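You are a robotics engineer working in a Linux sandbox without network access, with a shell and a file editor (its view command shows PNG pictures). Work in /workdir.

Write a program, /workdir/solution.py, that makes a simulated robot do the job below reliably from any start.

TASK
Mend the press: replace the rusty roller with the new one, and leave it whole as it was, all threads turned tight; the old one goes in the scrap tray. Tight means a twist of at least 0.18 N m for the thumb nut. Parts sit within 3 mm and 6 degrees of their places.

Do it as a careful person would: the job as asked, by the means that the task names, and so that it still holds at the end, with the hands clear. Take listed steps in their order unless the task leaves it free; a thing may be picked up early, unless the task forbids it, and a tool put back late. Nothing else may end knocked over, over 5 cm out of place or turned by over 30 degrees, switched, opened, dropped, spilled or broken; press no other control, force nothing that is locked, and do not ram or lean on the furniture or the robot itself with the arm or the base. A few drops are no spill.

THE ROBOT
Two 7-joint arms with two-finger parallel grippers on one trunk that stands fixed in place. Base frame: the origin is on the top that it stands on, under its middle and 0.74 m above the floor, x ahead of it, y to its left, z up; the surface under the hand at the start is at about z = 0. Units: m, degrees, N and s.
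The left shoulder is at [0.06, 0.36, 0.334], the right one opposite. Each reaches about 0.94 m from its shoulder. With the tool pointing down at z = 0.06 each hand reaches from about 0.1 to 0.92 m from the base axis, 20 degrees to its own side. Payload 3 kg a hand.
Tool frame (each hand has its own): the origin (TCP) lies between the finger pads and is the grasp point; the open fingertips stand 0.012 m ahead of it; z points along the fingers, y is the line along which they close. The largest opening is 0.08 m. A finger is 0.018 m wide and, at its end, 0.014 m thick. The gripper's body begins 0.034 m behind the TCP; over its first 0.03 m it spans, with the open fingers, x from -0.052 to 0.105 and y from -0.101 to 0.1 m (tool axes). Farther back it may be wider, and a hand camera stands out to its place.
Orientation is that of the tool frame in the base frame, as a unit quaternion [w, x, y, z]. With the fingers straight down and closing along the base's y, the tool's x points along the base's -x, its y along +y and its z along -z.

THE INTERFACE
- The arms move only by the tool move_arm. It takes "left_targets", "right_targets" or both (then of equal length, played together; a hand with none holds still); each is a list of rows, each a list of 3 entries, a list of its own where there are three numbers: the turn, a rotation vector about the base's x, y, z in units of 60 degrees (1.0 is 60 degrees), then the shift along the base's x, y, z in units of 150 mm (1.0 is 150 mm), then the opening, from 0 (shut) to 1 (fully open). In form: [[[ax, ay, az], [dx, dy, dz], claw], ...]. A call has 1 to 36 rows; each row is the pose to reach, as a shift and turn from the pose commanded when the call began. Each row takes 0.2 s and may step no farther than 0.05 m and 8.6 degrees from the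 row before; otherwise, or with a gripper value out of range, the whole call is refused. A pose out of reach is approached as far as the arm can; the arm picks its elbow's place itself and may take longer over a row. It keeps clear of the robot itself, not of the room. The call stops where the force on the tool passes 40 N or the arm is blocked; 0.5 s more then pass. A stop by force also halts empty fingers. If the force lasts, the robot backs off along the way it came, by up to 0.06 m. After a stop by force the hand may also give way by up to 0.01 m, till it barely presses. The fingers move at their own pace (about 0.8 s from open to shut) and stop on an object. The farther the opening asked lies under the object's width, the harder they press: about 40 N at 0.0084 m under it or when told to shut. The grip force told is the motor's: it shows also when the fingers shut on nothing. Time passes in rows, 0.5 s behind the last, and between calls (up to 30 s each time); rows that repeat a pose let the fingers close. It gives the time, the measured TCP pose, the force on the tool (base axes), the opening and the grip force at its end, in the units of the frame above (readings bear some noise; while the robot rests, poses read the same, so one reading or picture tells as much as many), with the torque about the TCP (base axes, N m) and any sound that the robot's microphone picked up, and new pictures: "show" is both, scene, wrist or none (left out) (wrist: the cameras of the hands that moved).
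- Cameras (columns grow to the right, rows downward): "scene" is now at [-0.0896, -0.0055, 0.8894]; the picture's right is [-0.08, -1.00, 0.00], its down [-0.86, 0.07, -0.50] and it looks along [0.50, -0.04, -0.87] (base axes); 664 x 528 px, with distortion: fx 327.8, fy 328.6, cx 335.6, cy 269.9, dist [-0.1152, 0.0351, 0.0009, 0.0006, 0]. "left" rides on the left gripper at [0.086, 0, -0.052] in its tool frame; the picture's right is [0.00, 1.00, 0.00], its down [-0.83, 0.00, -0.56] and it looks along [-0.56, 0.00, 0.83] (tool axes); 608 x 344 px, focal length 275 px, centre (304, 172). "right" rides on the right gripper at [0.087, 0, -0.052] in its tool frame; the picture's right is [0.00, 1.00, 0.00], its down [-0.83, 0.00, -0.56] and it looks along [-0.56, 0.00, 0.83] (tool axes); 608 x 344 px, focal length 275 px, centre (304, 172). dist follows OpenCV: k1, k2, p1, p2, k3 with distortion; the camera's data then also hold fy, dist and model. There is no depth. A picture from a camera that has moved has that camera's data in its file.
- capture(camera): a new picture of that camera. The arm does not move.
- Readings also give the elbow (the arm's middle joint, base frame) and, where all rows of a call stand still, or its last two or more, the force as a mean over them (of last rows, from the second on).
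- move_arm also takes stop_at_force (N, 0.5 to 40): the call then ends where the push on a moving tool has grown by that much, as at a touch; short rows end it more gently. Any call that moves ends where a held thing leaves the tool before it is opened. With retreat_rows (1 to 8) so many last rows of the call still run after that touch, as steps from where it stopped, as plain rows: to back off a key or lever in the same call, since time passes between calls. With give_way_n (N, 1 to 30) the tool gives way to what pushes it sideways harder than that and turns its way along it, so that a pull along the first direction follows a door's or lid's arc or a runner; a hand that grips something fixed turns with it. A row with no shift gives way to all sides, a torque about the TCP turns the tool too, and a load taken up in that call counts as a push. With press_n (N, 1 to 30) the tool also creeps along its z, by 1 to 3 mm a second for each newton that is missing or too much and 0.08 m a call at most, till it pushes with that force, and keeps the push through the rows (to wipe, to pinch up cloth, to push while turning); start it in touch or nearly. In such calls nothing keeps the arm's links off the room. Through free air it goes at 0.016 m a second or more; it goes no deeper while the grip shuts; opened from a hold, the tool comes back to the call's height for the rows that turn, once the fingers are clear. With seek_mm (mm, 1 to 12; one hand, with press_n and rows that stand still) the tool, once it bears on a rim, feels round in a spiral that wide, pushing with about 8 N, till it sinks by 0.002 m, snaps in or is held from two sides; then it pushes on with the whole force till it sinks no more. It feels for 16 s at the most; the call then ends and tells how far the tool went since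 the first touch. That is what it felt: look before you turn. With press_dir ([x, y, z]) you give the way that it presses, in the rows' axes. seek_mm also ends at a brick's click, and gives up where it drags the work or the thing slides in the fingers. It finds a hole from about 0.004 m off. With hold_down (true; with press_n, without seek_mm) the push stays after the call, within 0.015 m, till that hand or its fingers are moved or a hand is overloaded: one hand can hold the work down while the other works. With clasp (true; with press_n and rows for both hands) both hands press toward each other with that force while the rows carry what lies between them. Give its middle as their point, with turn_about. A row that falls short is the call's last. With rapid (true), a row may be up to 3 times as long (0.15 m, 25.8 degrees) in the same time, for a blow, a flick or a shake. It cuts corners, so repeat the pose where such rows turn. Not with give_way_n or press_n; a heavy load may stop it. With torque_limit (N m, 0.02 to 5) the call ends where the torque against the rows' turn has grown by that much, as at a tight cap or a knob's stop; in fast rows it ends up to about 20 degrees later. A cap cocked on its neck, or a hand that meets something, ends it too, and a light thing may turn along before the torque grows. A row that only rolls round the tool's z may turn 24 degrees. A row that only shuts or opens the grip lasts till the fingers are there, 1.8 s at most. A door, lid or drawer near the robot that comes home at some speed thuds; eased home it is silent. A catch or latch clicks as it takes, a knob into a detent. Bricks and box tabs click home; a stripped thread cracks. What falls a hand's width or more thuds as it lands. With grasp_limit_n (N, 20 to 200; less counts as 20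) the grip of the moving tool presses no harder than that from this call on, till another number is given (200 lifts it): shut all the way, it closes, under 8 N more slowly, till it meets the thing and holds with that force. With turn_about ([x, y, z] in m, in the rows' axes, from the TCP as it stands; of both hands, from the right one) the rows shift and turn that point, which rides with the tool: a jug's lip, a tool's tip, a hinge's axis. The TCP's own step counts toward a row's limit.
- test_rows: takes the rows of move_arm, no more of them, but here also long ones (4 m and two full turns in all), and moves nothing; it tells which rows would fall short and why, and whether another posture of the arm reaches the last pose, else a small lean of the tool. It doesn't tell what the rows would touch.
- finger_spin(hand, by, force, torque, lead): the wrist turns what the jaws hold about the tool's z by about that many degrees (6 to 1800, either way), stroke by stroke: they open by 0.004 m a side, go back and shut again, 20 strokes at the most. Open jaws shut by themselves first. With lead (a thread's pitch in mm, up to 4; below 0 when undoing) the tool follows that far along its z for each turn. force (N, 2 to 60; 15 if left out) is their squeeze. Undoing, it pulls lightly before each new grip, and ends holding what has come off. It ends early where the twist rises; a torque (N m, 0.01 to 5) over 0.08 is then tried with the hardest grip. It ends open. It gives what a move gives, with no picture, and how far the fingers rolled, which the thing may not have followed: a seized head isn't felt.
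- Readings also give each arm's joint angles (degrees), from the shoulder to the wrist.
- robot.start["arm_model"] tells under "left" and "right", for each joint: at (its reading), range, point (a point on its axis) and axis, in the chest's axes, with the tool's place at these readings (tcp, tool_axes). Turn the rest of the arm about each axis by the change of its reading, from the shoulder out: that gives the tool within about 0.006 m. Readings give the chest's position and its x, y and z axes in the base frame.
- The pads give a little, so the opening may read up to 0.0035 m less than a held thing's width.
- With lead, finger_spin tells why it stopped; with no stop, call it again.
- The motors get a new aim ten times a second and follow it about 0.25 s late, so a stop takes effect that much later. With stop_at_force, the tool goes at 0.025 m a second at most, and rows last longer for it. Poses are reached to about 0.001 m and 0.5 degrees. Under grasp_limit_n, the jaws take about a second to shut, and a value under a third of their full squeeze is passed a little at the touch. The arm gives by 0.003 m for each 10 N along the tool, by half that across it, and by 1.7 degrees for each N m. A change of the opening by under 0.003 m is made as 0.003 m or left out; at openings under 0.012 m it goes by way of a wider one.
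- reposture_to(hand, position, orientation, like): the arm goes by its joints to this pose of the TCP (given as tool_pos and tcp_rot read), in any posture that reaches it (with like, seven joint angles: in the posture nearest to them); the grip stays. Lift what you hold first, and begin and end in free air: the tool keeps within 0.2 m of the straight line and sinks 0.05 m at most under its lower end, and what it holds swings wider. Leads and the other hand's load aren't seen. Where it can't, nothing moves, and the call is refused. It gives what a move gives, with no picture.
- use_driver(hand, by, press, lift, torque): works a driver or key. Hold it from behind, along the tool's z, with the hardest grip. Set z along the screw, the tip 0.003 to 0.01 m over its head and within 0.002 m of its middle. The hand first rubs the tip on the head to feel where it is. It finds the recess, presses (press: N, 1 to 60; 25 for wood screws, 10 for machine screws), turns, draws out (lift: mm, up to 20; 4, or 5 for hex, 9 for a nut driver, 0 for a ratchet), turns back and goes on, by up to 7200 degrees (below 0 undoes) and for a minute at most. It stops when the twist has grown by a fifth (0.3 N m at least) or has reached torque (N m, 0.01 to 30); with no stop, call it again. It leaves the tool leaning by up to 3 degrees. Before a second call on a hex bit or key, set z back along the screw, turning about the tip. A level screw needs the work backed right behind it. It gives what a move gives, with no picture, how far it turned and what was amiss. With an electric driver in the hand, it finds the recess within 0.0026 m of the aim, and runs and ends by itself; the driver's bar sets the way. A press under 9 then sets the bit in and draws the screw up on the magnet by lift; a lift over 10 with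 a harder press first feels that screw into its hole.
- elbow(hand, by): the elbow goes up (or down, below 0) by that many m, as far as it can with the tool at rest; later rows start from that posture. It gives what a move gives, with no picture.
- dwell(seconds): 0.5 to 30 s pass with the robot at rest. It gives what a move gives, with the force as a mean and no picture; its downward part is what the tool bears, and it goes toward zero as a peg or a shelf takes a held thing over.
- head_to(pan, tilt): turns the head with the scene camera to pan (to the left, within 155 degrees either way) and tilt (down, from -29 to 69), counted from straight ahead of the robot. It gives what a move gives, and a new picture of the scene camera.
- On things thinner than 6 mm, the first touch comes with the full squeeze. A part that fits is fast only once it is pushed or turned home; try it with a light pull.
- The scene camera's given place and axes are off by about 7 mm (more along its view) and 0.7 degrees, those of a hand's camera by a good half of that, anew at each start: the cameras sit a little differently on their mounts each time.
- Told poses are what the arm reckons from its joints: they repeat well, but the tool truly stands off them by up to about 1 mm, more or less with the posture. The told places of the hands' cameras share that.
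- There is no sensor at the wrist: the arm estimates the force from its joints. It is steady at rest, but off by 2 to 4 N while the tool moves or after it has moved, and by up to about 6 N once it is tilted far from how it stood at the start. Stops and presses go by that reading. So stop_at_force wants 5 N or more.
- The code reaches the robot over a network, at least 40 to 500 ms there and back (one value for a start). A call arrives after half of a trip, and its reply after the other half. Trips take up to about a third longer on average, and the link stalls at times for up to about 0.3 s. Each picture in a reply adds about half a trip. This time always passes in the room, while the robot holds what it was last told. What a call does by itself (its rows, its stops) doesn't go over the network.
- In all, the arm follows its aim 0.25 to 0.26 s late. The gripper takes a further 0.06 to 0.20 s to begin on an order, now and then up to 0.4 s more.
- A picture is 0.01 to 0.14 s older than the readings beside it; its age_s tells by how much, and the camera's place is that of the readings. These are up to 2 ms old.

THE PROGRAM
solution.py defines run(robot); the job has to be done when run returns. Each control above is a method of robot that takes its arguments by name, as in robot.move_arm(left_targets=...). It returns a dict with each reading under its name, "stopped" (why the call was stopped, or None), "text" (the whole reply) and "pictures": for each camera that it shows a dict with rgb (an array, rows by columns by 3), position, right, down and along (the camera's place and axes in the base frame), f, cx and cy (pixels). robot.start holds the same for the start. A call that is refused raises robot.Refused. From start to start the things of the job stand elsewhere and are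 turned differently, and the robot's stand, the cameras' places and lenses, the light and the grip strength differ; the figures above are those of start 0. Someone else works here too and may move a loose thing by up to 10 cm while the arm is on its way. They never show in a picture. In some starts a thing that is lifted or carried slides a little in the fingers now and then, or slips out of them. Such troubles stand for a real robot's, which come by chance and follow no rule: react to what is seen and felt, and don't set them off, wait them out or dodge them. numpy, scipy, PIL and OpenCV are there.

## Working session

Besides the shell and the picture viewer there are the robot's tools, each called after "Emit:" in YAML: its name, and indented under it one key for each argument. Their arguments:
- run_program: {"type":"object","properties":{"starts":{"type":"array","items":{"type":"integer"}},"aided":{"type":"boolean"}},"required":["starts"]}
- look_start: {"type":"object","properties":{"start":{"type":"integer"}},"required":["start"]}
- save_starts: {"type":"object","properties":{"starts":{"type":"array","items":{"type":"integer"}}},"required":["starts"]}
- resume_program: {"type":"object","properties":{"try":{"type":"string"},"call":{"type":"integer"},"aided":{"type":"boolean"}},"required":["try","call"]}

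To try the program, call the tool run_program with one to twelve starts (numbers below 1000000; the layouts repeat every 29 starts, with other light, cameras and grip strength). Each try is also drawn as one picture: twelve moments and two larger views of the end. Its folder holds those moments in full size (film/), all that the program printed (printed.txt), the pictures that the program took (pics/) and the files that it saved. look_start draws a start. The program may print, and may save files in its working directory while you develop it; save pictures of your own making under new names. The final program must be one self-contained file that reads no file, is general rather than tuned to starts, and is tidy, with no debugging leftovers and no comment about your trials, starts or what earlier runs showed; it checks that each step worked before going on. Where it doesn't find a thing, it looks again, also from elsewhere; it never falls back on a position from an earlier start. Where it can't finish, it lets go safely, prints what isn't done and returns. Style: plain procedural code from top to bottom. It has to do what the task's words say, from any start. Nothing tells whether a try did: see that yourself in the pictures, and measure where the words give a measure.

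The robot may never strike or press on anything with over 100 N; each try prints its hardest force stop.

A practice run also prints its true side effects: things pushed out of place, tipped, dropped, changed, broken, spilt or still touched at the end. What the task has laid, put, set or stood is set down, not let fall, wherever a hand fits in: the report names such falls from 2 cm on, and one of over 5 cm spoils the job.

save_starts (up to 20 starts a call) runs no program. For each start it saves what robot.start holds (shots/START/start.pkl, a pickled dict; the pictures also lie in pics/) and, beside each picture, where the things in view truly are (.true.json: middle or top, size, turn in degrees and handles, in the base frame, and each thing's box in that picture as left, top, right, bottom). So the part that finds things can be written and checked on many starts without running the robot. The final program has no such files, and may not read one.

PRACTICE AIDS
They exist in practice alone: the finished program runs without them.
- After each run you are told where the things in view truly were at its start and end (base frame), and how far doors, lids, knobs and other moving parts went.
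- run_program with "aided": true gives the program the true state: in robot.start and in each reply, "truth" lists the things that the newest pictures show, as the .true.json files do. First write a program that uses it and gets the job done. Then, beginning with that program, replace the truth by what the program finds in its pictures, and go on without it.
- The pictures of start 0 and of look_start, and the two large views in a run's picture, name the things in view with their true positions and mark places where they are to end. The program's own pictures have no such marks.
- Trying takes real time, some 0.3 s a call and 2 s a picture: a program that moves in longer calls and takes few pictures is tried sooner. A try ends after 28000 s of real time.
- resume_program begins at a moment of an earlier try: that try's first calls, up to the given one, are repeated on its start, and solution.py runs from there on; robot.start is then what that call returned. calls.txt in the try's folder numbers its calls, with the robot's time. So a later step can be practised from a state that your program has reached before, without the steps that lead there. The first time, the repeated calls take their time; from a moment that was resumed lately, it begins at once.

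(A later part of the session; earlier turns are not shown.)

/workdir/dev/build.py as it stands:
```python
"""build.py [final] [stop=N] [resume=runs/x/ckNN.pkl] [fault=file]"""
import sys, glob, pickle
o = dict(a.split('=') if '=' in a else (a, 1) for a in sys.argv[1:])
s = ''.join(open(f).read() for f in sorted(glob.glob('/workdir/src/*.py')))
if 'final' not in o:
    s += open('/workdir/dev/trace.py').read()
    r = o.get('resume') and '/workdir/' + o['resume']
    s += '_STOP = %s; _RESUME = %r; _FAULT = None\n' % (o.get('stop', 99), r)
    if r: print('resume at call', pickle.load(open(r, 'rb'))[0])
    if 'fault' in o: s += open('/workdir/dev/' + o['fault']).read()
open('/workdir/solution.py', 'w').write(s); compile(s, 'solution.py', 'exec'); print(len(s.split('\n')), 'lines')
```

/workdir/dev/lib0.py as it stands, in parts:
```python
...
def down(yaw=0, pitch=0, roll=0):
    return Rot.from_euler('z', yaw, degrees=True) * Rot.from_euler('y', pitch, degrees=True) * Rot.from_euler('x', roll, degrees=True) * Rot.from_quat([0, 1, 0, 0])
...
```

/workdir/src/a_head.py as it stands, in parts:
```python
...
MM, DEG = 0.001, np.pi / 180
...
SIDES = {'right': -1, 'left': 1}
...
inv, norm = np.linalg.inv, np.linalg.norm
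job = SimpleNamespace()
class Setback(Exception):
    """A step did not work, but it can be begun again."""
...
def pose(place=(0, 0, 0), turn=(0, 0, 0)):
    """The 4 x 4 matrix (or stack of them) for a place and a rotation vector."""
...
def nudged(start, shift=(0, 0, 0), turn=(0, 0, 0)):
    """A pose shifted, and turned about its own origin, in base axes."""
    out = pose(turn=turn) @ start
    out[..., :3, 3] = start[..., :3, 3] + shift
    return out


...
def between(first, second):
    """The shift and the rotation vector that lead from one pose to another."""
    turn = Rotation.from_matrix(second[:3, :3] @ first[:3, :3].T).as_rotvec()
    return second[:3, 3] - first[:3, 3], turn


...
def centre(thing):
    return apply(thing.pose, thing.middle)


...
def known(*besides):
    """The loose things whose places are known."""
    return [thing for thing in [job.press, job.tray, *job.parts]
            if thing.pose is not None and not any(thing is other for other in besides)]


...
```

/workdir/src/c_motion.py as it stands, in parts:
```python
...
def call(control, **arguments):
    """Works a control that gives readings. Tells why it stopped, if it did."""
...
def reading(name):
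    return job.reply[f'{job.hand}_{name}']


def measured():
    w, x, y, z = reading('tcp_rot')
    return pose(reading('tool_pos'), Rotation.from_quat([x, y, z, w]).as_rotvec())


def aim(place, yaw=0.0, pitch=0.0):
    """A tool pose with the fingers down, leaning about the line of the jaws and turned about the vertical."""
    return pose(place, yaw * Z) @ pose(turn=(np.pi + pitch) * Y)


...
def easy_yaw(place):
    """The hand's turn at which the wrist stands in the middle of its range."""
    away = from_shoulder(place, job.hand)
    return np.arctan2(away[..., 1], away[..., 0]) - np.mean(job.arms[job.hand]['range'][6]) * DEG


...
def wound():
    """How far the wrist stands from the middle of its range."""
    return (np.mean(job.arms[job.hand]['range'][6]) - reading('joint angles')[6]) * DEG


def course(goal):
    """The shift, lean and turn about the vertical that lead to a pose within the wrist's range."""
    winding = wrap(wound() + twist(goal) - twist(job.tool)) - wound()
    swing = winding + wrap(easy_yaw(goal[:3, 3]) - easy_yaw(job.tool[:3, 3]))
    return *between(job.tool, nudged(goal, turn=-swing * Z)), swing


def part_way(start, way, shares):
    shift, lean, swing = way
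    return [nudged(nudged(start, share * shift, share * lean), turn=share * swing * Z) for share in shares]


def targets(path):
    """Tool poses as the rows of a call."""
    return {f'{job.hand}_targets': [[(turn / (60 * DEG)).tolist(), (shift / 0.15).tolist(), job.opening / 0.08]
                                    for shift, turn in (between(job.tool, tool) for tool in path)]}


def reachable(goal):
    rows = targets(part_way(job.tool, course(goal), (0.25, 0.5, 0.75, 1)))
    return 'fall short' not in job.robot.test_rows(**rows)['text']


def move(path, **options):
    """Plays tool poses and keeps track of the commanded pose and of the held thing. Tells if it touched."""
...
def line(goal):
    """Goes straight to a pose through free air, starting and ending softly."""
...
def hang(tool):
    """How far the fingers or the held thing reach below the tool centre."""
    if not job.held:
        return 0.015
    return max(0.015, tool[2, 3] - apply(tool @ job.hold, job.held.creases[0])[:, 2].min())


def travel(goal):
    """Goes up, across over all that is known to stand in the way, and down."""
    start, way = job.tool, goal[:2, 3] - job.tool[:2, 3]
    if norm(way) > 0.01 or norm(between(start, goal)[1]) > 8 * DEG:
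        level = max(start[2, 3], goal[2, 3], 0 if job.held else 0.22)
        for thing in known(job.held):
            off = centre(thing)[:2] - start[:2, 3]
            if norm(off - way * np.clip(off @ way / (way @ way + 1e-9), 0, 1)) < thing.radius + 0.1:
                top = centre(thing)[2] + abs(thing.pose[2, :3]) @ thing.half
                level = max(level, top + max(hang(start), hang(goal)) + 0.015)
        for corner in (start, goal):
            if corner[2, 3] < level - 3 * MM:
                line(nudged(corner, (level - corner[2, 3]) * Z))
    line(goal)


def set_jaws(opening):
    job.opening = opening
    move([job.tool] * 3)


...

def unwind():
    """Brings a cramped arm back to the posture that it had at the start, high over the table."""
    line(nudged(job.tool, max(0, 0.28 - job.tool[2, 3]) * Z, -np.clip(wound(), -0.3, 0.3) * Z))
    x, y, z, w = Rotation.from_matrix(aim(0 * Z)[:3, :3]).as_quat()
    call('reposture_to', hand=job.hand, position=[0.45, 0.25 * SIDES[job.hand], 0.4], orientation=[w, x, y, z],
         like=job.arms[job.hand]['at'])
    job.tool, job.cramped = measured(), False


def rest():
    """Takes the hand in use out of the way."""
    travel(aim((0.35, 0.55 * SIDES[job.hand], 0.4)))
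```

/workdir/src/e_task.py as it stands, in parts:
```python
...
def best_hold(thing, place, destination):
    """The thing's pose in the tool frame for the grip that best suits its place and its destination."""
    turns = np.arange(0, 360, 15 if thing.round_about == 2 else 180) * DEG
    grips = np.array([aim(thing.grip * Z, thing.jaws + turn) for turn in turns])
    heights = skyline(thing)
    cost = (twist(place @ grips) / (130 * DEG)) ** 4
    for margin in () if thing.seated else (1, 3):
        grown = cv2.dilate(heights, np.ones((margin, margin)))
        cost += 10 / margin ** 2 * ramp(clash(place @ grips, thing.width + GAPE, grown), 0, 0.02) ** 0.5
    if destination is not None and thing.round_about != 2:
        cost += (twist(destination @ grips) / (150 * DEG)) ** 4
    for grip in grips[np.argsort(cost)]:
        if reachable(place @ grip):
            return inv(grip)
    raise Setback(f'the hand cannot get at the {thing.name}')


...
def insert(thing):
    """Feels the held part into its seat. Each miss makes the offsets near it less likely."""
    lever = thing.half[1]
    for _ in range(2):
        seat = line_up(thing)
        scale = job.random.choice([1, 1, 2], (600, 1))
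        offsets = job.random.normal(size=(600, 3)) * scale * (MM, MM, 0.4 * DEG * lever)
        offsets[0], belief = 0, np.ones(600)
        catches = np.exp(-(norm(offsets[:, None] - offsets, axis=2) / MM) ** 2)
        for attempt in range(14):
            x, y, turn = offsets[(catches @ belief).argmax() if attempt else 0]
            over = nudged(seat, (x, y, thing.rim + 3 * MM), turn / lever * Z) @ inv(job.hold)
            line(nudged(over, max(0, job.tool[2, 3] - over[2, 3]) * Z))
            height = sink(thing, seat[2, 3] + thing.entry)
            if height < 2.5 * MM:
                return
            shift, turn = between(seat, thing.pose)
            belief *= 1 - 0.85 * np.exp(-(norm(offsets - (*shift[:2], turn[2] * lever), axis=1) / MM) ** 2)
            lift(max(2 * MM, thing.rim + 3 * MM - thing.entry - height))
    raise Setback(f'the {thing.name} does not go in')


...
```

View /workdir/v/m.png

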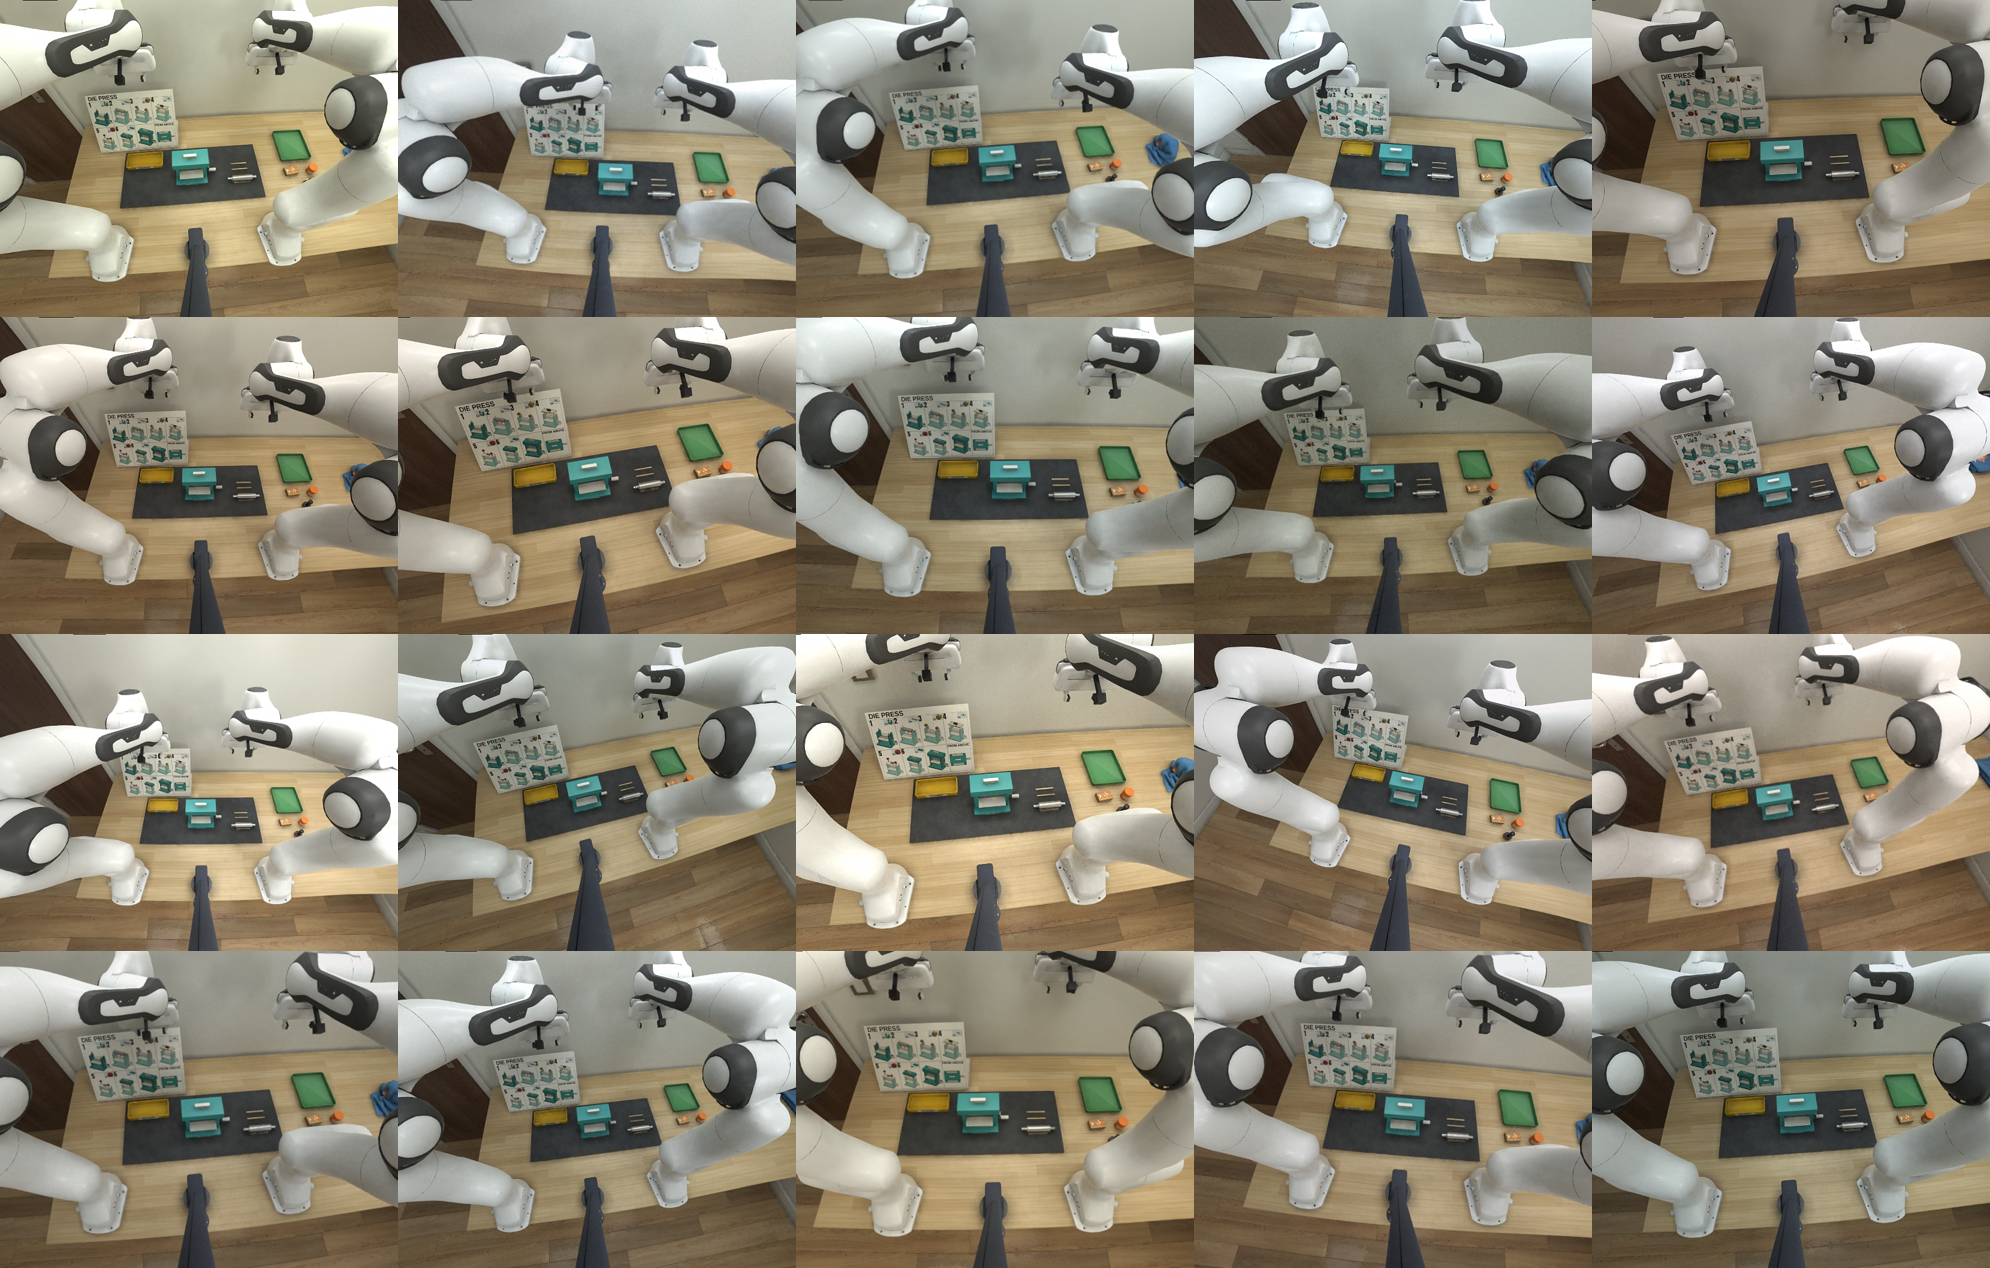

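```bash
cd /workdir && ls runs | tr '\n' ' '; echo; grep -l "left the tool\|slipped" runs/*/printed.txt runs/*/log.txt 2>/dev/null; grep -h -B2 -A2 "left the tool\|slipped" runs/*/log.txt runs/*/printed.txt | cut -c1-200 | head -80
```

```text
002_start0 003_start0 004_start0 005_start0 006_start0 007_start0 008_start0 009_start0 010_start1 010_start2 010_start3 010_start4 010_start5 010_start6 011_start0 012_start0 013_start0 014_start0 015_start1 016_start0 016_start1 016_start4 017_start0 017_start1 
runs/010_start5/printed.txt
runs/017_start0/printed.txt
runs/017_start0/log.txt
  752.0 #270  there left bearing block True [358.2 244.6 9.9|0.6 0.0 0.0] err(-0.8 0.6 0.9) yaw-89 tilt0 0.91 0.92 0.92 0.92
  757.5 #273  jaws 0.0199 [358.0 244.4 32.5|-179.1 -0.2 179.9] [0.2, -0.7, 0.2] [-27.3, 18.2, 32.1, 160.7, -68.1, 10.4, 72.2]
  757.5 #274  !! move_arm stopped in row 7 (left hand): the held thing left the tool; the commanded pose is now the measured one [] [-39.5, 10.4, 48.2, 165.7, -46.4, 10.8, 55.0]
  759.5 #274  find left bearing block
  767.1 #278    search left bearing block 1 0.62 [347.2 231.3 20.4|-4.2 0.1 -81.1] err(-0.0 -0.9 2.1) yaw-92 tilt0
--
goto         t=123.3 l p=[0.3053, -0.2404, 0.068] ypr=[-90.2, -0.0, -0.2] F=[0.5, -0.9, -2.2] T=[0.17, 0.14, -0.21] gap=0.0311 gf=40.7 stop=None j=[44.1, 42.3, 25.4, 102.9, -25.9, 40.7, -6.4]
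   IN C1 t=123.3 [0.4 0.7 4. ] [0.306, -0.24, 0.064] -90.0 11 0.0311
goto         t=125.8 l p=[0.3048, -0.2402, 0.2404] ypr=[-90.2, -0.1, -0.2] F=[1.2, -1.7, -0.6] T=[0.26, 0.27, 0.16] gap=0.0 gf=30.8 stop=stopped in row 5 (left hand): the held thing left the tool; the
       ['heard: thud', 'stopped in row 5 (left hand): the held thing left the tool; the commanded pose is now the measured one']
   IN C2 t=125.8 [ -1.5   1.1 215.4] [0.305, -0.242, 0.025] -90.0 10 0.0
goto         t=129.8 l p=[0.4393, 0.2304, 0.2396] ypr=[-89.8, -0.1, 0.1] F=[1.4, -1.1, 0.6] T=[0.21, 0.05, -0.03] gap=0.0 gf=30.8 stop=None j=[9.3, -17.9, 9.8, 152.8, 4.4, 44.8, -74.3]
--
Trying again: the hand cannot get at the new roller.
Trying again: the hand cannot get at the new roller.
Trying again: the left bearing block slipped out of the fingers.
Trying again: the arm fell short.
Trying again: the arm fell short.
```

```bash
cd /workdir && cp -r src dev/src_v17 && python3 - <<'EOF'
import re
def sub(f, a, b, n=1):
    s = open('src/' + f).read()
    assert s.count(a) >= 1, (f, a)
    open('src/' + f, 'w').write(s.replace(a, b) if n == 0 else s.replace(a, b, n))
sub('c_motion.py', '''    return np.arctan2(away[..., 1], away[..., 0]) - np.mean(job.arms[job.hand]['range'][6]) * DEG
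''', '''    return np.arctan2(away[..., 1], away[..., 0]) + SIDES[job.hand] * np.mean(job.arms[job.hand]['range'][6]) * DEG
''')
sub('c_motion.py', '''    return (np.mean(job.arms[job.hand]['range'][6]) - reading('joint angles')[6]) * DEG
''', '''    return SIDES[job.hand] * (reading('joint angles')[6] - np.mean(job.arms[job.hand]['range'][6])) * DEG
''')
sub('c_motion.py', '''def reachable(goal):
    rows = targets(part_way(job.tool, course(goal), (0.25, 0.5, 0.75, 1)))
    return 'fall short' not in job.robot.test_rows(**rows)['text']


''', '')
s = open('src/c_motion.py').read()
a, b = s.index('def travel(goal):'), s.index('def set_jaws')
s = s[:a] + '''def raised(tool, level):
    return nudged(tool, max(0, level - tool[2, 3]) * Z)


def safe_level(goal):
    """The height at which the hand passes over all that is known to stand on its way to a pose."""
    start, way = job.tool, goal[:2, 3] - job.tool[:2, 3]
    if norm(way) < 0.01 and norm(between(start, goal)[1]) < 8 * DEG:
        return 0
    level = max(start[2, 3], goal[2, 3], 0 if job.held else 0.22)
    for thing in known(job.held):
        off = centre(thing)[:2] - start[:2, 3]
        if norm(off - way * np.clip(off @ way / (way @ way + 1e-9), 0, 1)) < thing.radius + 0.1:
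            top = centre(thing)[2] + abs(thing.pose[2, :3]) @ thing.half
            level = max(level, top + max(hang(start), hang(goal)) + 0.015)
    return level


def reachable(goal):
    """Whether the arm can travel to a pose."""
    level = safe_level(goal)
    path = [raised(tool, level) for tool in part_way(job.tool, course(goal), np.linspace(0, 1, 7))]
    path += [raised(goal, (level + goal[2, 3]) / 2), goal]
    return 'fall short' not in job.robot.test_rows(**targets(path))['text']


def travel(goal):
    """Goes up, across and down."""
    level = safe_level(goal)
    for corner in (job.tool, goal):
        if corner[2, 3] < level - 3 * MM:
            line(raised(corner, level))
    line(goal)


''' + s[b:]
a, b = s.index('def unwind():'), s.index('def rest():')
s = s[:a] + '''def unwind():
    """Brings a cramped arm back to an easy posture, high over the table."""
    for level in (0.1, 0.2, 0.32):
        for turn in (0, -np.clip(wound(), -0.5, 0.5)):
            higher = nudged(raised(job.tool, level), turn=turn * Z)
            if job.tool[2, 3] < level - 0.01 and reachable(higher):
                line(higher)
    place = np.array([0.42, 0.2 * SIDES[job.hand], 0.4])
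    x, y, z, w = Rotation.from_matrix(aim(place, easy_yaw(place))[:3, :3]).as_quat()
    call('reposture_to', hand=job.hand, position=place.tolist(), orientation=[w, x, y, z],
         like=[20, -20, 0, 130, 0, 60, -45])
    job.tool, job.cramped = measured(), False


''' + s[b:]
s = s.replace("travel(aim((0.35, 0.55 * SIDES[job.hand], 0.4)))", "travel(aim((0.33, 0.62 * SIDES[job.hand], 0.4)))")
open('src/c_motion.py', 'w').write(s)
sub('e_task.py', '''    raise Setback(f'the hand cannot get at the {thing.name}')
''', '''    job.cramped = True
    raise Setback(f'the hand cannot get at the {thing.name}')
''')
sub('e_task.py', "line(nudged(over, max(0, job.tool[2, 3] - over[2, 3]) * Z))", "line(raised(over, job.tool[2, 3]))")
EOF
python3 dev/build.py
```

```text
1366 lines
```

Emit:
run_program:
  starts: [20,21,22,23,24,25,26,27]
  aided: true

```text
start 20: the program ran to its end; ended at 1591 s after 438 calls; force stops 0; side effects: none; picture: runs/018_start20/film.png
truly, at the start (base frame, m): new roller middle [0.305, -0.19, 0.025], turned -90.0 degrees; top cover middle [0.355, 0.05, 0.156], turned -90.0 degrees; press scrap top [0.44, 0.28, 0.013], turned -90.0 degrees; leaflet middle [0.618, 0.32, 0.133], turned -90.0 degrees; scrap tray middle [0.44, 0.28, 0.023], turned -90.0 degrees
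truly, at the end (base frame, m): top cover middle [0.33, 0.046, 0.156], turned -107.0 degrees; rusty roller middle [0.44, 0.278, 0.029], turned -90.0 degrees; press scrap top [0.44, 0.28, 0.013], turned -90.0 degrees; paint middle [0.32, -0.555, 0.025], turned -90.0 degrees; dabber middle [0.245, -0.505, 0.034], turned 90.0 degrees; woodblock middle [0.325, -0.45, 0.012], turned -85.0 degrees; tray middle [0.48, -0.5, 0.013], turned -90.0 degrees
truly, parts that move: press crank turns from 0 (shut) to 360 (open) degrees: -0 at the start, -0 to -0 on the way, 0 at the end
Trying again: the right thumb nut did not screw down.
The press is mended.

start 21: the program ran to its end; ended at 1406 s after 392 calls; force stops 0; side effects: none; picture: runs/018_start21/film.png
truly, at the start (base frame, m): new roller middle [0.255, -0.24, 0.025], turned -90.0 degrees; top cover middle [0.305, 0.0, 0.156], turned -90.0 degrees; press scrap top [0.39, 0.23, 0.013], turned -90.0 degrees; leaflet middle [0.568, 0.27, 0.133], turned -90.0 degrees; press crank middle [0.305, -0.012, 0.062], turned to -0.0 degrees (shut 0.0, open 360.0); die press frame middle [0.305, 0.0, 0.081], turned -90.0 degrees; scrap tray middle [0.39, 0.23, 0.023], turned -90.0 degrees
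truly, at the end (base frame, m): new roller middle [0.305, 0.0, 0.102], turned -90.0 degrees; top plate middle [0.304, 0.0, 0.144], turned -90.0 degrees; top cover middle [0.304, 0.001, 0.156], turned -90.0 degrees; thumb nut middle [0.324, 0.06, 0.147], turned -151.0 degrees; thumb nut middle [0.284, -0.06, 0.147], turned -113.0 degrees; rusty roller middle [0.391, 0.232, 0.029], turned -90.0 degrees; press scrap top [0.39, 0.23, 0.013], turned -90.0 degrees; paint middle [0.27, -0.605, 0.025], turned -90.0 degrees; woodblock middle [0.275, -0.5, 0.012], turned -85.0 degrees; tray middle [0.43, -0.55, 0.013], turned -90.0 degrees
truly, parts that move: press crank turns from 0 (shut) to 360 (open) degrees: -0 at the start, -0 to -0 on the way, -0 at the end
The press is mended.

start 22: the program ran to its end; ended at 1287 s after 379 calls; force stops 0; side effects: none; picture: runs/018_start22/film.png
truly, at the start (base frame, m): new roller middle [0.305, -0.29, 0.025], turned -90.0 degrees; top cover middle [0.355, -0.05, 0.156], turned -90.0 degrees; press scrap top [0.44, 0.18, 0.013], turned -90.0 degrees; leaflet middle [0.618, 0.22, 0.133], turned -90.0 degrees; press crank middle [0.355, -0.062, 0.062], turned to -0.0 degrees (shut 0.0, open 360.0); scrap tray middle [0.44, 0.18, 0.023], turned -90.0 degrees
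truly, at the end (base frame, m): top cover middle [0.352, -0.05, 0.156], turned -90.0 degrees; rusty roller middle [0.44, 0.181, 0.029], turned -90.0 degrees; press scrap top [0.44, 0.18, 0.013], turned -90.0 degrees; paint middle [0.32, -0.655, 0.025], turned -90.0 degrees; dabber middle [0.245, -0.605, 0.034], turned 90.0 degrees; woodblock middle [0.325, -0.55, 0.012], turned -85.0 degrees; tray middle [0.48, -0.6, 0.013], turned -90.0 degrees
truly, parts that move: press crank turns from 0 (shut) to 360 (open) degrees: -0 at the start, -0 to -0 on the way, -0 at the end
The press is mended.

start 23: the program ran to its end; ended at 1576 s after 426 calls; force stops 1, the hardest at 45 N; side effects: none; picture: runs/018_start23/film.png
truly, at the start (base frame, m): new roller middle [0.305, -0.19, 0.025], turned -90.0 degrees; top cover middle [0.355, 0.05, 0.156], turned -90.0 degrees; press scrap top [0.44, 0.28, 0.013], turned -90.0 degrees; leaflet middle [0.618, 0.32, 0.133], turned -90.0 degrees; scrap tray middle [0.44, 0.28, 0.023], turned -90.0 degrees
truly, at the end (base frame, m): top cover middle [0.348, 0.035, 0.156], turned -92.0 degrees; rusty roller middle [0.44, 0.28, 0.029], turned -90.0 degrees; press scrap top [0.44, 0.28, 0.013], turned -90.0 degrees; paint middle [0.32, -0.555, 0.025], turned -90.0 degrees; dabber middle [0.245, -0.505, 0.034], turned 90.0 degrees; woodblock middle [0.325, -0.45, 0.012], turned -85.0 degrees; tray middle [0.48, -0.5, 0.013], turned -90.0 degrees
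truly, parts that move: press crank turns from 0 (shut) to 360 (open) degrees: -0 at the start, -0 to -0 on the way, 0 at the end
Trying again: the hand met something: stopped in row 7 (right hand): the held thing left the tool; the commanded pose is now the measured one.
The press is mended.

start 24: the program ran to its end; ended at 154 s after 99 calls; force stops 0; side effects: none; picture: runs/018_start24/film.png
truly, at the start (base frame, m): new roller middle [0.255, -0.24, 0.025], turned -90.0 degrees; top cover middle [0.305, 0.0, 0.156], turned -90.0 degrees; press scrap top [0.39, 0.23, 0.013], turned -90.0 degrees; leaflet middle [0.568, 0.27, 0.133], turned -90.0 degrees; scrap tray middle [0.39, 0.23, 0.023], turned -90.0 degrees
truly, at the end (base frame, m): new roller middle [0.255, -0.24, 0.025], turned -90.0 degrees; top plate middle [0.305, 0.0, 0.145], turned -90.0 degrees; top cover middle [0.233, 0.179, 0.034], turned -90.0 degrees; thumb nut middle [0.325, 0.06, 0.147], turned -90.0 degrees; thumb nut middle [0.285, -0.06, 0.147], turned -90.0 degrees; press scrap top [0.39, 0.23, 0.013], turned -90.0 degrees; paint middle [0.27, -0.605, 0.025], turned -90.0 degrees; woodblock middle [0.275, -0.5, 0.012], turned -85.0 degrees; tray middle [0.43, -0.55, 0.013], turned -90.0 degrees
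truly, parts that move: press crank turns from 0 (shut) to 360 (open) degrees: -0 at the start, -0 to -0 on the way, -0 at the end
Trying again: the cover slipped out of the fingers.
Trying again: the hand cannot get at the cover.
Trying again: the hand cannot get at the cover.
Trying again: the hand cannot get at the cover.
Trying again: the hand cannot get at the cover.
Trying again: the hand cannot get at the cover.
Stopping: the cover cannot be dealt with. Not done: take off the cover; take off the right thumb nut; take off the left thumb nut; take off the top plate; take off the right bearing block; take off the left bearing block; put the rusty roller in the scrap tray; put on the new roller; put on the left bearing block; put on the right bearing block; put on the top plate; put on the left thumb nut; put on the right thumb nut; put on the cover.

start 25: the program ran to its end; ended at 1487 s after 460 calls; force stops 0; side effects: none; picture: runs/018_start25/film.png
truly, at the start (base frame, m): new roller middle [0.305, -0.29, 0.025], turned -90.0 degrees; top cover middle [0.355, -0.05, 0.156], turned -90.0 degrees; press scrap top [0.44, 0.18, 0.013], turned -90.0 degrees; leaflet middle [0.618, 0.22, 0.133], turned -90.0 degrees; woodblock middle [0.325, -0.55, 0.012], turned -85.0 degrees; press crank middle [0.355, -0.062, 0.062], turned to -0.0 degrees (shut 0.0, open 360.0); tray middle [0.48, -0.6, 0.013], turned -90.0 degrees; die press frame middle [0.355, -0.05, 0.081], turned -90.0 degrees
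truly, at the end (base frame, m): new roller middle [0.355, -0.05, 0.102], turned -90.0 degrees; bearing block middle [0.355, 0.01, 0.12], turned -90.0 degrees; bearing block middle [0.355, -0.11, 0.12], turned -90.0 degrees; top plate middle [0.354, -0.049, 0.144], turned -90.0 degrees; top cover middle [0.355, -0.049, 0.156], turned -90.0 degrees; rusty roller middle [0.441, 0.179, 0.029], turned -90.0 degrees; press scrap top [0.44, 0.18, 0.013], turned -90.0 degrees; paint middle [0.32, -0.655, 0.025], turned -90.0 degrees; dabber middle [0.245, -0.605, 0.034], turned 90.0 degrees; woodblock middle [0.325, -0.55, 0.012], turned -85.0 degrees; tray middle [0.48, -0.6, 0.013], turned -90.0 degrees
truly, parts that move: press crank turns from 0 (shut) to 360 (open) degrees: -0 at the start, -0 to -0 on the way, -0 at the end
The press is mended.

start 26: the program ran to its end; ended at 721 s after 248 calls; force stops 0; side effects: press rusty was dropped, not set down; picture: runs/018_start26/film.png
truly, at the start (base frame, m): new roller middle [0.305, -0.19, 0.025], turned -90.0 degrees; top cover middle [0.355, 0.05, 0.156], turned -90.0 degrees; press scrap top [0.44, 0.28, 0.013], turned -90.0 degrees; leaflet middle [0.618, 0.32, 0.133], turned -90.0 degrees; press crank middle [0.355, 0.038, 0.062], turned to -0.0 degrees (shut 0.0, open 360.0); scrap tray middle [0.44, 0.28, 0.023], turned -90.0 degrees; die press frame middle [0.355, 0.05, 0.081], turned -90.0 degrees; project board middle [0.355, 0.05, 0.008], turned -90.0 degrees
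truly, at the end (base frame, m): new roller middle [0.305, -0.19, 0.025], turned -90.0 degrees; bearing block middle [0.257, -0.109, 0.02], turned 180.0 degrees; bearing block middle [0.249, 0.171, 0.02], turned -180.0 degrees; top cover middle [0.337, 0.244, 0.034], turned -90.0 degrees; rusty roller middle [0.53, 0.272, 0.016], turned -89.0 degrees; press scrap top [0.44, 0.28, 0.013], turned -90.0 degrees; leaflet middle [0.637, 0.321, 0.133], turned -89.0 degrees; scrap tray middle [0.44, 0.28, 0.023], turned -90.0 degrees; press crank middle [0.355, 0.038, 0.062], turned to -0.0 degrees (shut 0.0, open 360.0); die press frame middle [0.355, 0.05, 0.081], turned -90.0 degrees; project board middle [0.355, 0.05, 0.008], turned -90.0 degrees
truly, parts that move: press crank turns from 0 (shut) to 360 (open) degrees: -0 at the start, -0 to -0 on the way, -0 at the end
Trying again: the hand cannot get a view.
Stopping: there is no free place for the rusty roller. Not done: put the rusty roller in the scrap tray; put on the new roller; put on the left bearing block; put on the right bearing block; put on the top plate; put on the left thumb nut; put on the right thumb nut; put on the cover.
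The hand could not be taken clear: the arm fell short.

start 27: the program ran to its end; ended at 1356 s after 427 calls; force stops 0; side effects: none; picture: runs/018_start27/film.png
truly, at the start (base frame, m): new roller middle [0.255, -0.24, 0.025], turned -90.0 degrees; top cover middle [0.305, 0.0, 0.156], turned -90.0 degrees; press scrap top [0.39, 0.23, 0.013], turned -90.0 degrees; leaflet middle [0.568, 0.27, 0.133], turned -90.0 degrees; scrap tray middle [0.39, 0.23, 0.023], turned -90.0 degrees
truly, at the end (base frame, m): top plate middle [0.305, 0.0, 0.144], turned -89.0 degrees; top cover middle [0.305, 0.0, 0.156], turned -90.0 degrees; thumb nut middle [0.285, -0.06, 0.147], turned 2.0 degrees; rusty roller middle [0.39, 0.23, 0.029], turned -90.0 degrees; press scrap top [0.39, 0.23, 0.013], turned -90.0 degrees; paint middle [0.27, -0.605, 0.025], turned -90.0 degrees; dabber middle [0.195, -0.555, 0.034], turned 90.0 degrees; woodblock middle [0.275, -0.5, 0.012], turned -85.0 degrees; tray middle [0.43, -0.55, 0.013], turned -90.0 degrees
truly, parts that move: press crank turns from 0 (shut) to 360 (open) degrees: -0 at the start, -0 to -0 on the way, -0 at the end
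Trying again: the arm fell short.
The press is mended.
```

```bash
cd /workdir; echo 24; cut -c1-260 runs/018_start24/log.txt | head -30; echo; echo 26; sed -n '/===== 6/,$p' runs/018_start26/log.txt | cut -c1-260 | awk '/test:/{n++; if(n>4) next} {print}'
```

```text
24
    9.6 #4    survey
   10.8 #5      calibrate 
   35.6 #21     -> True right [305.3 -0.5 9.4|-0.0 0.0 0.0] err(0.3 -0.5 0.4) yaw-90 tilt0 mount [1.8 0.3 2.7|-0.2 0.1 0.2] ['0.70', '0.83', '0.95', '0.81']
   50.3 #28     search scrap tray 2 0.90 [389.9 229.4 9.4|180.0 0.0 0.0] err(-0.1 -0.6 0.4) yaw-90 tilt0
   50.3 #28     search new roller 2 0.72 [259.1 -240.3 25.3|179.6 0.0 0.0] err(4.1 -0.3 0.3) yaw-90 tilt11
   50.3 #28   tray [389.9 229.4 9.4|-0.0 0.0 0.0] err(-0.1 -0.6 0.4) yaw-90 tilt0 new [259.1 -240.3 25.3|-0.4 0.0 0.0] err(4.1 -0.3 0.3) yaw-90 tilt11
   50.3 #28   ===== 0 take_off cover real 64
   58.9 #32   there press True [305.4 -0.7 9.4|0.1 0.0 0.0] err(0.4 -0.7 0.4) yaw-90 tilt0 0.88 0.29 0.03 0.08
   64.9 #35   jaws 0.0137 [305.4 -0.4 177.7|-90.2 -0.2 179.9] [-0.1, -1.6, 3.8] [-4.2, -7.2, 61.2, 148.9, 10.9, 35.3, -42.1]
   66.9 #37   hold [0.2 -0.4 45.9|-90.1 -0.1 -179.8] err(0.3 -0.8 0.6) yaw-90 tilt0 0.86
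   66.9 #38   parking [232.0 180.0 9.4|0.1 0.0 0.0]
   68.5 #40   !! move_arm stopped in row 10 (right hand): the held thing left the tool; the commanded pose is now the measured one [] [14.6, 21.6, 60.2, 121.2, -24.5, 50.2, -1.1]
   68.5 #40   SOUND ['heard: thud']
   71.1 #40   find cover
   77.6 #44     search cover 1 0.83 [232.9 177.9 43.0|0.3 0.3 -179.6] err(-0.2 -0.9 -16.0) yaw-90 tilt0
   98.3 #55     search cover 2 0.97 [233.2 178.0 42.0|-179.6 -0.3 -180.0] err(0.0 -1.0 -17.0) yaw-90 tilt0
   98.3 #55   -> [233.2 178.0 42.0|0.4 0.3 180.0] err(0.1 -1.0 -17.0) yaw-90 tilt0
  106.5 #59   there press True [305.4 -0.5 9.4|0.2 0.0 0.0] err(0.4 -0.5 0.4) yaw-90 tilt0 0.74 0.74 0.08 0.01
  106.5 #60   test: right hand would fall short: row 5, 6, 7, 8, 9 (row 5: joint 2, 6 at its end (1 is at the shoulder); short by 0.027 m and 18.0 degrees; no clear posture reaches the last pose from here; it does with t
  106.5 #61   test: right hand would fall short: row 5, 6, 7, 8, 9 (row 5: the arm would meet the robot's body; short by 0.04 m and 40.0 degrees; no clear posture reaches the last pose from here; it does with the tool tu
  118.9 #68   there press True [305.6 -0.7 9.4|0.2 0.0 0.0] err(0.6 -0.7 0.4) yaw-90 tilt0 0.74 0.74 0.04 0.31
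  118.9 #69   test: right hand would fall short: row 9 (row 9: joint 2 at its end (1 is at the shoulder); short by 0.067 m and 0.0 degrees; no clear posture reaches the last pose from here; it does with the tool turned b
  118.9 #70   test: right hand would fall short: row 9 (row 9: joint 2 at its end (1 is at the shoulder); short by 0.066 m and 0.0 degrees; no clear posture reaches the last pose from here; it does with the tool turned b
  127.8 #77   there press True [305.5 -0.2 9.4|0.2 0.0 0.0] err(0.5 -0.2 0.4) yaw-90 tilt0 0.74 0.74 0.74 0.09
  127.8 #78   test: right hand would fall short: row 9 (row 9: joint 2 at its end (1 is at the shoulder); short by 0.067 m and 0.0 degrees; no clear posture reaches the last pose from here; it does with the tool turned b
  127.8 #79   test: right hand would fall short: row 9 (row 9: joint 2, 5 at its end (1 is at the shoulder); short by 0.066 m and 0.0 degrees; no clear posture reaches the last pose from here; it does with the tool turne
  136.7 #86   there press True [305.4 -0.5 9.4|0.2 0.0 0.0] err(0.4 -0.5 0.4) yaw-90 tilt0 0.73 0.73 0.14 0.01
  136.7 #87   test: right hand would fall short: row 4, 5, 6, 7, 8, 9 (row 4: the arm would meet the other arm; short by 0.022 m and 15.0 degrees; no clear posture reaches the last pose from here; it does with the tool t
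  136.7 #88   test: right hand would fall short: row 5, 6, 7, 8, 9 (row 5: the arm would meet the robot's body; short by 0.04 m and 41.0 degrees; no clear posture reaches the last pose from here; it does with the tool tu
  145.8 #95   there press True [305.6 -0.4 9.4|0.2 0.0 0.0] err(0.6 -0.4 0.4) yaw-90 tilt0 0.73 0.73 0.73 0.03

26
  647.1 #169  ===== 6 scrap rusty roller real 964
  652.8 #174  there press True [353.5 49.7 10.4|-0.1 0.0 0.0] err(-1.5 -0.3 1.4) yaw-90 tilt0 0.76 0.42 0.06 0.01
  658.6 #177  jaws 0.0311 [353.6 49.7 106.6|-89.8 -0.2 -179.7] [-0.6, 1.0, -1.3] [0.6, 26.0, 50.6, 134.5, -37.7, 34.2, -9.3]
  661.4 #179  hold [-0.4 0.8 3.0|-89.7 0.1 179.9] err(-1.4 0.1 2.1) yaw-90 tilt11 0.73
  667.3 #183  find scrap tray
  674.5 #187    search scrap tray 1 0.78 [387.2 331.6 6.2|91.7 2.4 2.3] err(-52.3 52.2 -2.8) yaw-90 tilt0
  691.0 #195    search scrap tray 2 0.16 [396.8 272.0 9.6|-110.2 -1.7 1.9] err(-43.5 -7.5 0.6) yaw-90 tilt0
  703.3 #200    search scrap tray 1 0.61 [490.9 347.0 7.4|89.6 -7.6 -2.3] err(50.3 65.2 -1.7) yaw-90 tilt0
  703.3 #201    test: right hand would fall short: row 7, 8 (row 7: the arm is stretched; short by 0.022 m and 3.0 degrees; no clear posture reaches the last pose from here; it does with the tool turned by [29.0, -9.0, -2.
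  703.3 #202    test: right hand would fall short: row 6, 7, 8, 9 (row 6: the arm is stretched; short by 0.007 m and 1.0 degrees; no clear posture reaches the last pose from here; it does with the tool turned by [29.0, 7.0
  703.3 #203    test: right hand would fall short: row 7, 8 (row 7: the arm is stretched; short by 0.019 m and 2.0 degrees; another posture of the arm reaches the last pose)
  703.3 #204    test: right hand would fall short: row 6, 7, 8, 9 (row 6: the arm is stretched; short by 0.011 m and 3.0 degrees; no clear posture reaches the last pose from here; it does with the tool turned by [30.0, -1.
  712.9 #216    search scrap tray 2 0.20 [439.2 305.2 10.5|0.0 -1.0 0.7] err(-1.0 25.1 1.5) yaw-90 tilt0
  712.9 #243    XX Setback the hand cannot get a view
  712.9 #244  XX GiveUp there is no free place for the rusty roller
  712.9 #245  XX GiveUp there is no free place for the rusty roller
  718.5 #247  SOUND ['heard: thud']
  720.0 #247  jaws 0.04 [525.7 279.2 237.4|-61.7 -4.8 -180.0] [-2.3, 0.4, -5.1] [50.7, 66.3, 15.3, 27.8, -18.2, 89.2, -60.5]
  720.0 #248  !! move_arm None ['right hand out of reach, approached as far as the arm can: row 3 (row 3: the arm is stretched; short by 0.005 m and 0.0 degrees)'] [51.9, 65.0, 11.0, 28.4, -14.3, 89.4, -61.2]
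  721.2 #248  END real 1074 looks 39
```

```bash
cd /workdir && for s in 20 21 22 23 25 27; do echo "== $s"; grep -n "XX\|!!\|SOUND\|False\|find\|search\|END" runs/018_start$s/log.txt | cut -c1-220; grep -c "test:" runs/018_start$s/log.txt; awk '/=====/{if(n)printf "%s:%d ",name,c; n=1; name=$5" "$6" "$7" "$8; c=0} / sink /{c++} END{print name":"c}' runs/018_start$s/log.txt | sed 's/take_off[^:]*:0 //g'; done
```

```text
== 20
4:   54.0 #28     search scrap tray 2 0.87 [440.2 278.7 9.9|-0.0 0.0 0.0] err(0.2 -1.3 0.9) yaw-90 tilt0
5:   54.0 #28     search new roller 2 0.76 [308.3 -190.8 25.8|178.7 0.0 0.0] err(3.3 -0.8 0.8) yaw-90 tilt11
135: 1216.8 #349  find press
136: 1224.2 #353    search press 1 0.86 [330.2 45.6 9.9|-16.9 0.0 0.0] err(0.2 -0.4 0.9) yaw-107 tilt0
137: 1243.8 #362    search press 2 0.77 [330.3 45.4 9.9|-16.8 0.0 0.0] err(0.3 -0.6 0.9) yaw-107 tilt0
139: 1243.8 #362  there press False [330.3 45.4 9.9|-16.8 0.0 0.0] err(0.3 -0.6 0.9) yaw-107 tilt0 0.77 0.07 0.77 0.72
140: 1254.9 #366  find right thumb nut
141: 1261.1 #370    search right thumb nut 1 0.97 [293.4 -6.4 145.7|153.8 -3.1 0.8] err(-0.2 -0.5 1.7) yaw-72 tilt0
142: 1279.6 #379    search right thumb nut 2 0.96 [293.2 -6.2 144.6|150.4 -2.2 0.2] err(-0.6 -0.4 0.6) yaw-72 tilt0
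144: 1279.6 #379  there right thumb nut False [293.2 -6.0 144.6|-0.6 1.8 1.7] err(-0.5 -0.3 0.6) yaw-72 tilt0 0.96 0.94 0.94 0.42
168: 1590.5 #438  END real 2158 looks 88
0
scrap rusty roller real:0 put_on new roller real:1 put_on left bearing block:1 put_on right bearing block:1 put_on top plate real:1 put_on left thumb nut:1 put_on right thumb nut:3 put_on cover real 2104:1
== 21
4:   56.9 #28     search scrap tray 2 0.88 [389.7 230.5 9.4|-0.2 0.0 0.0] err(-0.3 0.5 0.4) yaw-90 tilt0
5:   56.9 #28     search new roller 2 0.77 [257.7 -239.6 25.3|-0.8 0.0 0.0] err(2.7 0.4 0.3) yaw-90 tilt11
148: 1405.3 #392  END real 1937 looks 77
2
scrap rusty roller real:0 put_on new roller real:1 put_on left bearing block:1 put_on right bearing block:1 put_on top plate real:1 put_on left thumb nut:1 put_on right thumb nut:1 put_on cover real 1894:1
== 22
4:   50.3 #28     search scrap tray 2 0.91 [438.8 179.6 9.1|-179.8 0.0 0.0] err(-1.2 -0.4 0.1) yaw-90 tilt0
5:   50.3 #28     search new roller 2 0.75 [302.0 -290.4 25.0|-179.5 0.0 0.0] err(-3.0 -0.4 0.0) yaw-90 tilt11
147: 1286.8 #379  END real 1708 looks 74
2
scrap rusty roller real:0 put_on new roller real:1 put_on left bearing block:1 put_on right bearing block:1 put_on top plate real:1 put_on left thumb nut:1 put_on right thumb nut:1 put_on cover real 1667:1
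== 23
4:   53.0 #28     search scrap tray 2 0.85 [439.0 279.9 9.7|0.1 0.0 0.0] err(-1.0 -0.1 0.7) yaw-90 tilt0
5:   53.0 #28     search new roller 2 0.70 [307.5 -190.2 25.6|-0.6 0.0 0.0] err(2.5 -0.2 0.6) yaw-90 tilt11
133: 1170.5 #331  !! move_arm stopped in row 7 (right hand): the held thing left the tool; the commanded pose is now the measured one [] [-47.2, 4.4, 98.1, 149.2, -8.9, 31.6, 19.1]
134: 1177.6 #335  find press
135: 1184.7 #339    search press 1 0.86 [347.1 35.1 9.7|-2.3 0.0 0.0] err(-0.9 1.1 0.7) yaw-92 tilt0
136: 1203.9 #348    search press 2 0.77 [347.2 34.7 9.7|-2.1 0.0 0.0] err(-0.8 0.7 0.7) yaw-92 tilt0
138: 1203.9 #348  there press False [347.2 34.7 9.7|-2.1 0.0 0.0] err(-0.8 0.7 0.7) yaw-92 tilt0 0.77 0.77 0.06 0.73
139: 1215.8 #352  find right thumb nut
140: 1222.1 #356    search right thumb nut 1 0.98 [324.9 -25.0 146.9|-175.0 -2.0 -1.3] err(0.2 -0.2 3.9) yaw147 tilt0
141: 1240.3 #365    search right thumb nut 2 0.86 [324.1 -24.2 143.8|-54.6 2.0 0.6] err(-0.8 0.5 0.8) yaw147 tilt0
143: 1240.3 #365  there right thumb nut False [324.1 -24.2 143.8|-0.6 0.4 2.0] err(-0.8 0.5 0.8) yaw147 tilt0 0.86 0.84 0.85 0.86
167: 1575.7 #426  END real 2138 looks 83
0
scrap rusty roller real:0 put_on new roller real:1 put_on left bearing block:1 put_on right bearing block:1 put_on top plate real:1 put_on left thumb nut:2 put_on right thumb nut:2 put_on cover real 2084:1
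== 25
4:   57.7 #28     search scrap tray 2 0.88 [439.7 180.5 10.1|0.1 0.0 0.0] err(-0.3 0.5 1.1) yaw-90 tilt0
5:   57.7 #28     search new roller 2 0.82 [303.3 -290.0 26.0|-179.6 0.0 0.0] err(-1.7 -0.0 1.0) yaw-90 tilt11
183: 1487.3 #460  END real 1852 looks 95
3
scrap rusty roller real:0 put_on new roller real:1 put_on left bearing block:1 put_on right bearing block:1 put_on top plate real:9 put_on left thumb nut:8 put_on right thumb nut:3 put_on cover real 1807:1
== 27
4:   49.8 #28     search scrap tray 2 0.90 [392.2 228.9 10.0|-0.3 0.0 0.0] err(2.2 -1.1 1.0) yaw-90 tilt0
5:   49.8 #28     search new roller 2 0.69 [259.1 -240.1 25.9|-2.0 0.0 0.0] err(4.1 -0.1 0.9) yaw-90 tilt11
114:  829.1 #292  !! move_arm None ['left hand out of reach, approached as far as the arm can: row 2 (row 2: joint 4 at its end (1 is at the shoulder); short by 0.005 m and 0.0 degrees)'] [100.3, -1.7, -73.9, 173.8, -12.
160: 1356.3 #427  END real 1879 looks 84
3
scrap rusty roller real:0 put_on new roller real:1 put_on left bearing block:4 put_on right bearing block:1 put_on top plate real:1 put_on left thumb nut:1 put_on right thumb nut:1 put_on cover real 1798:1
```

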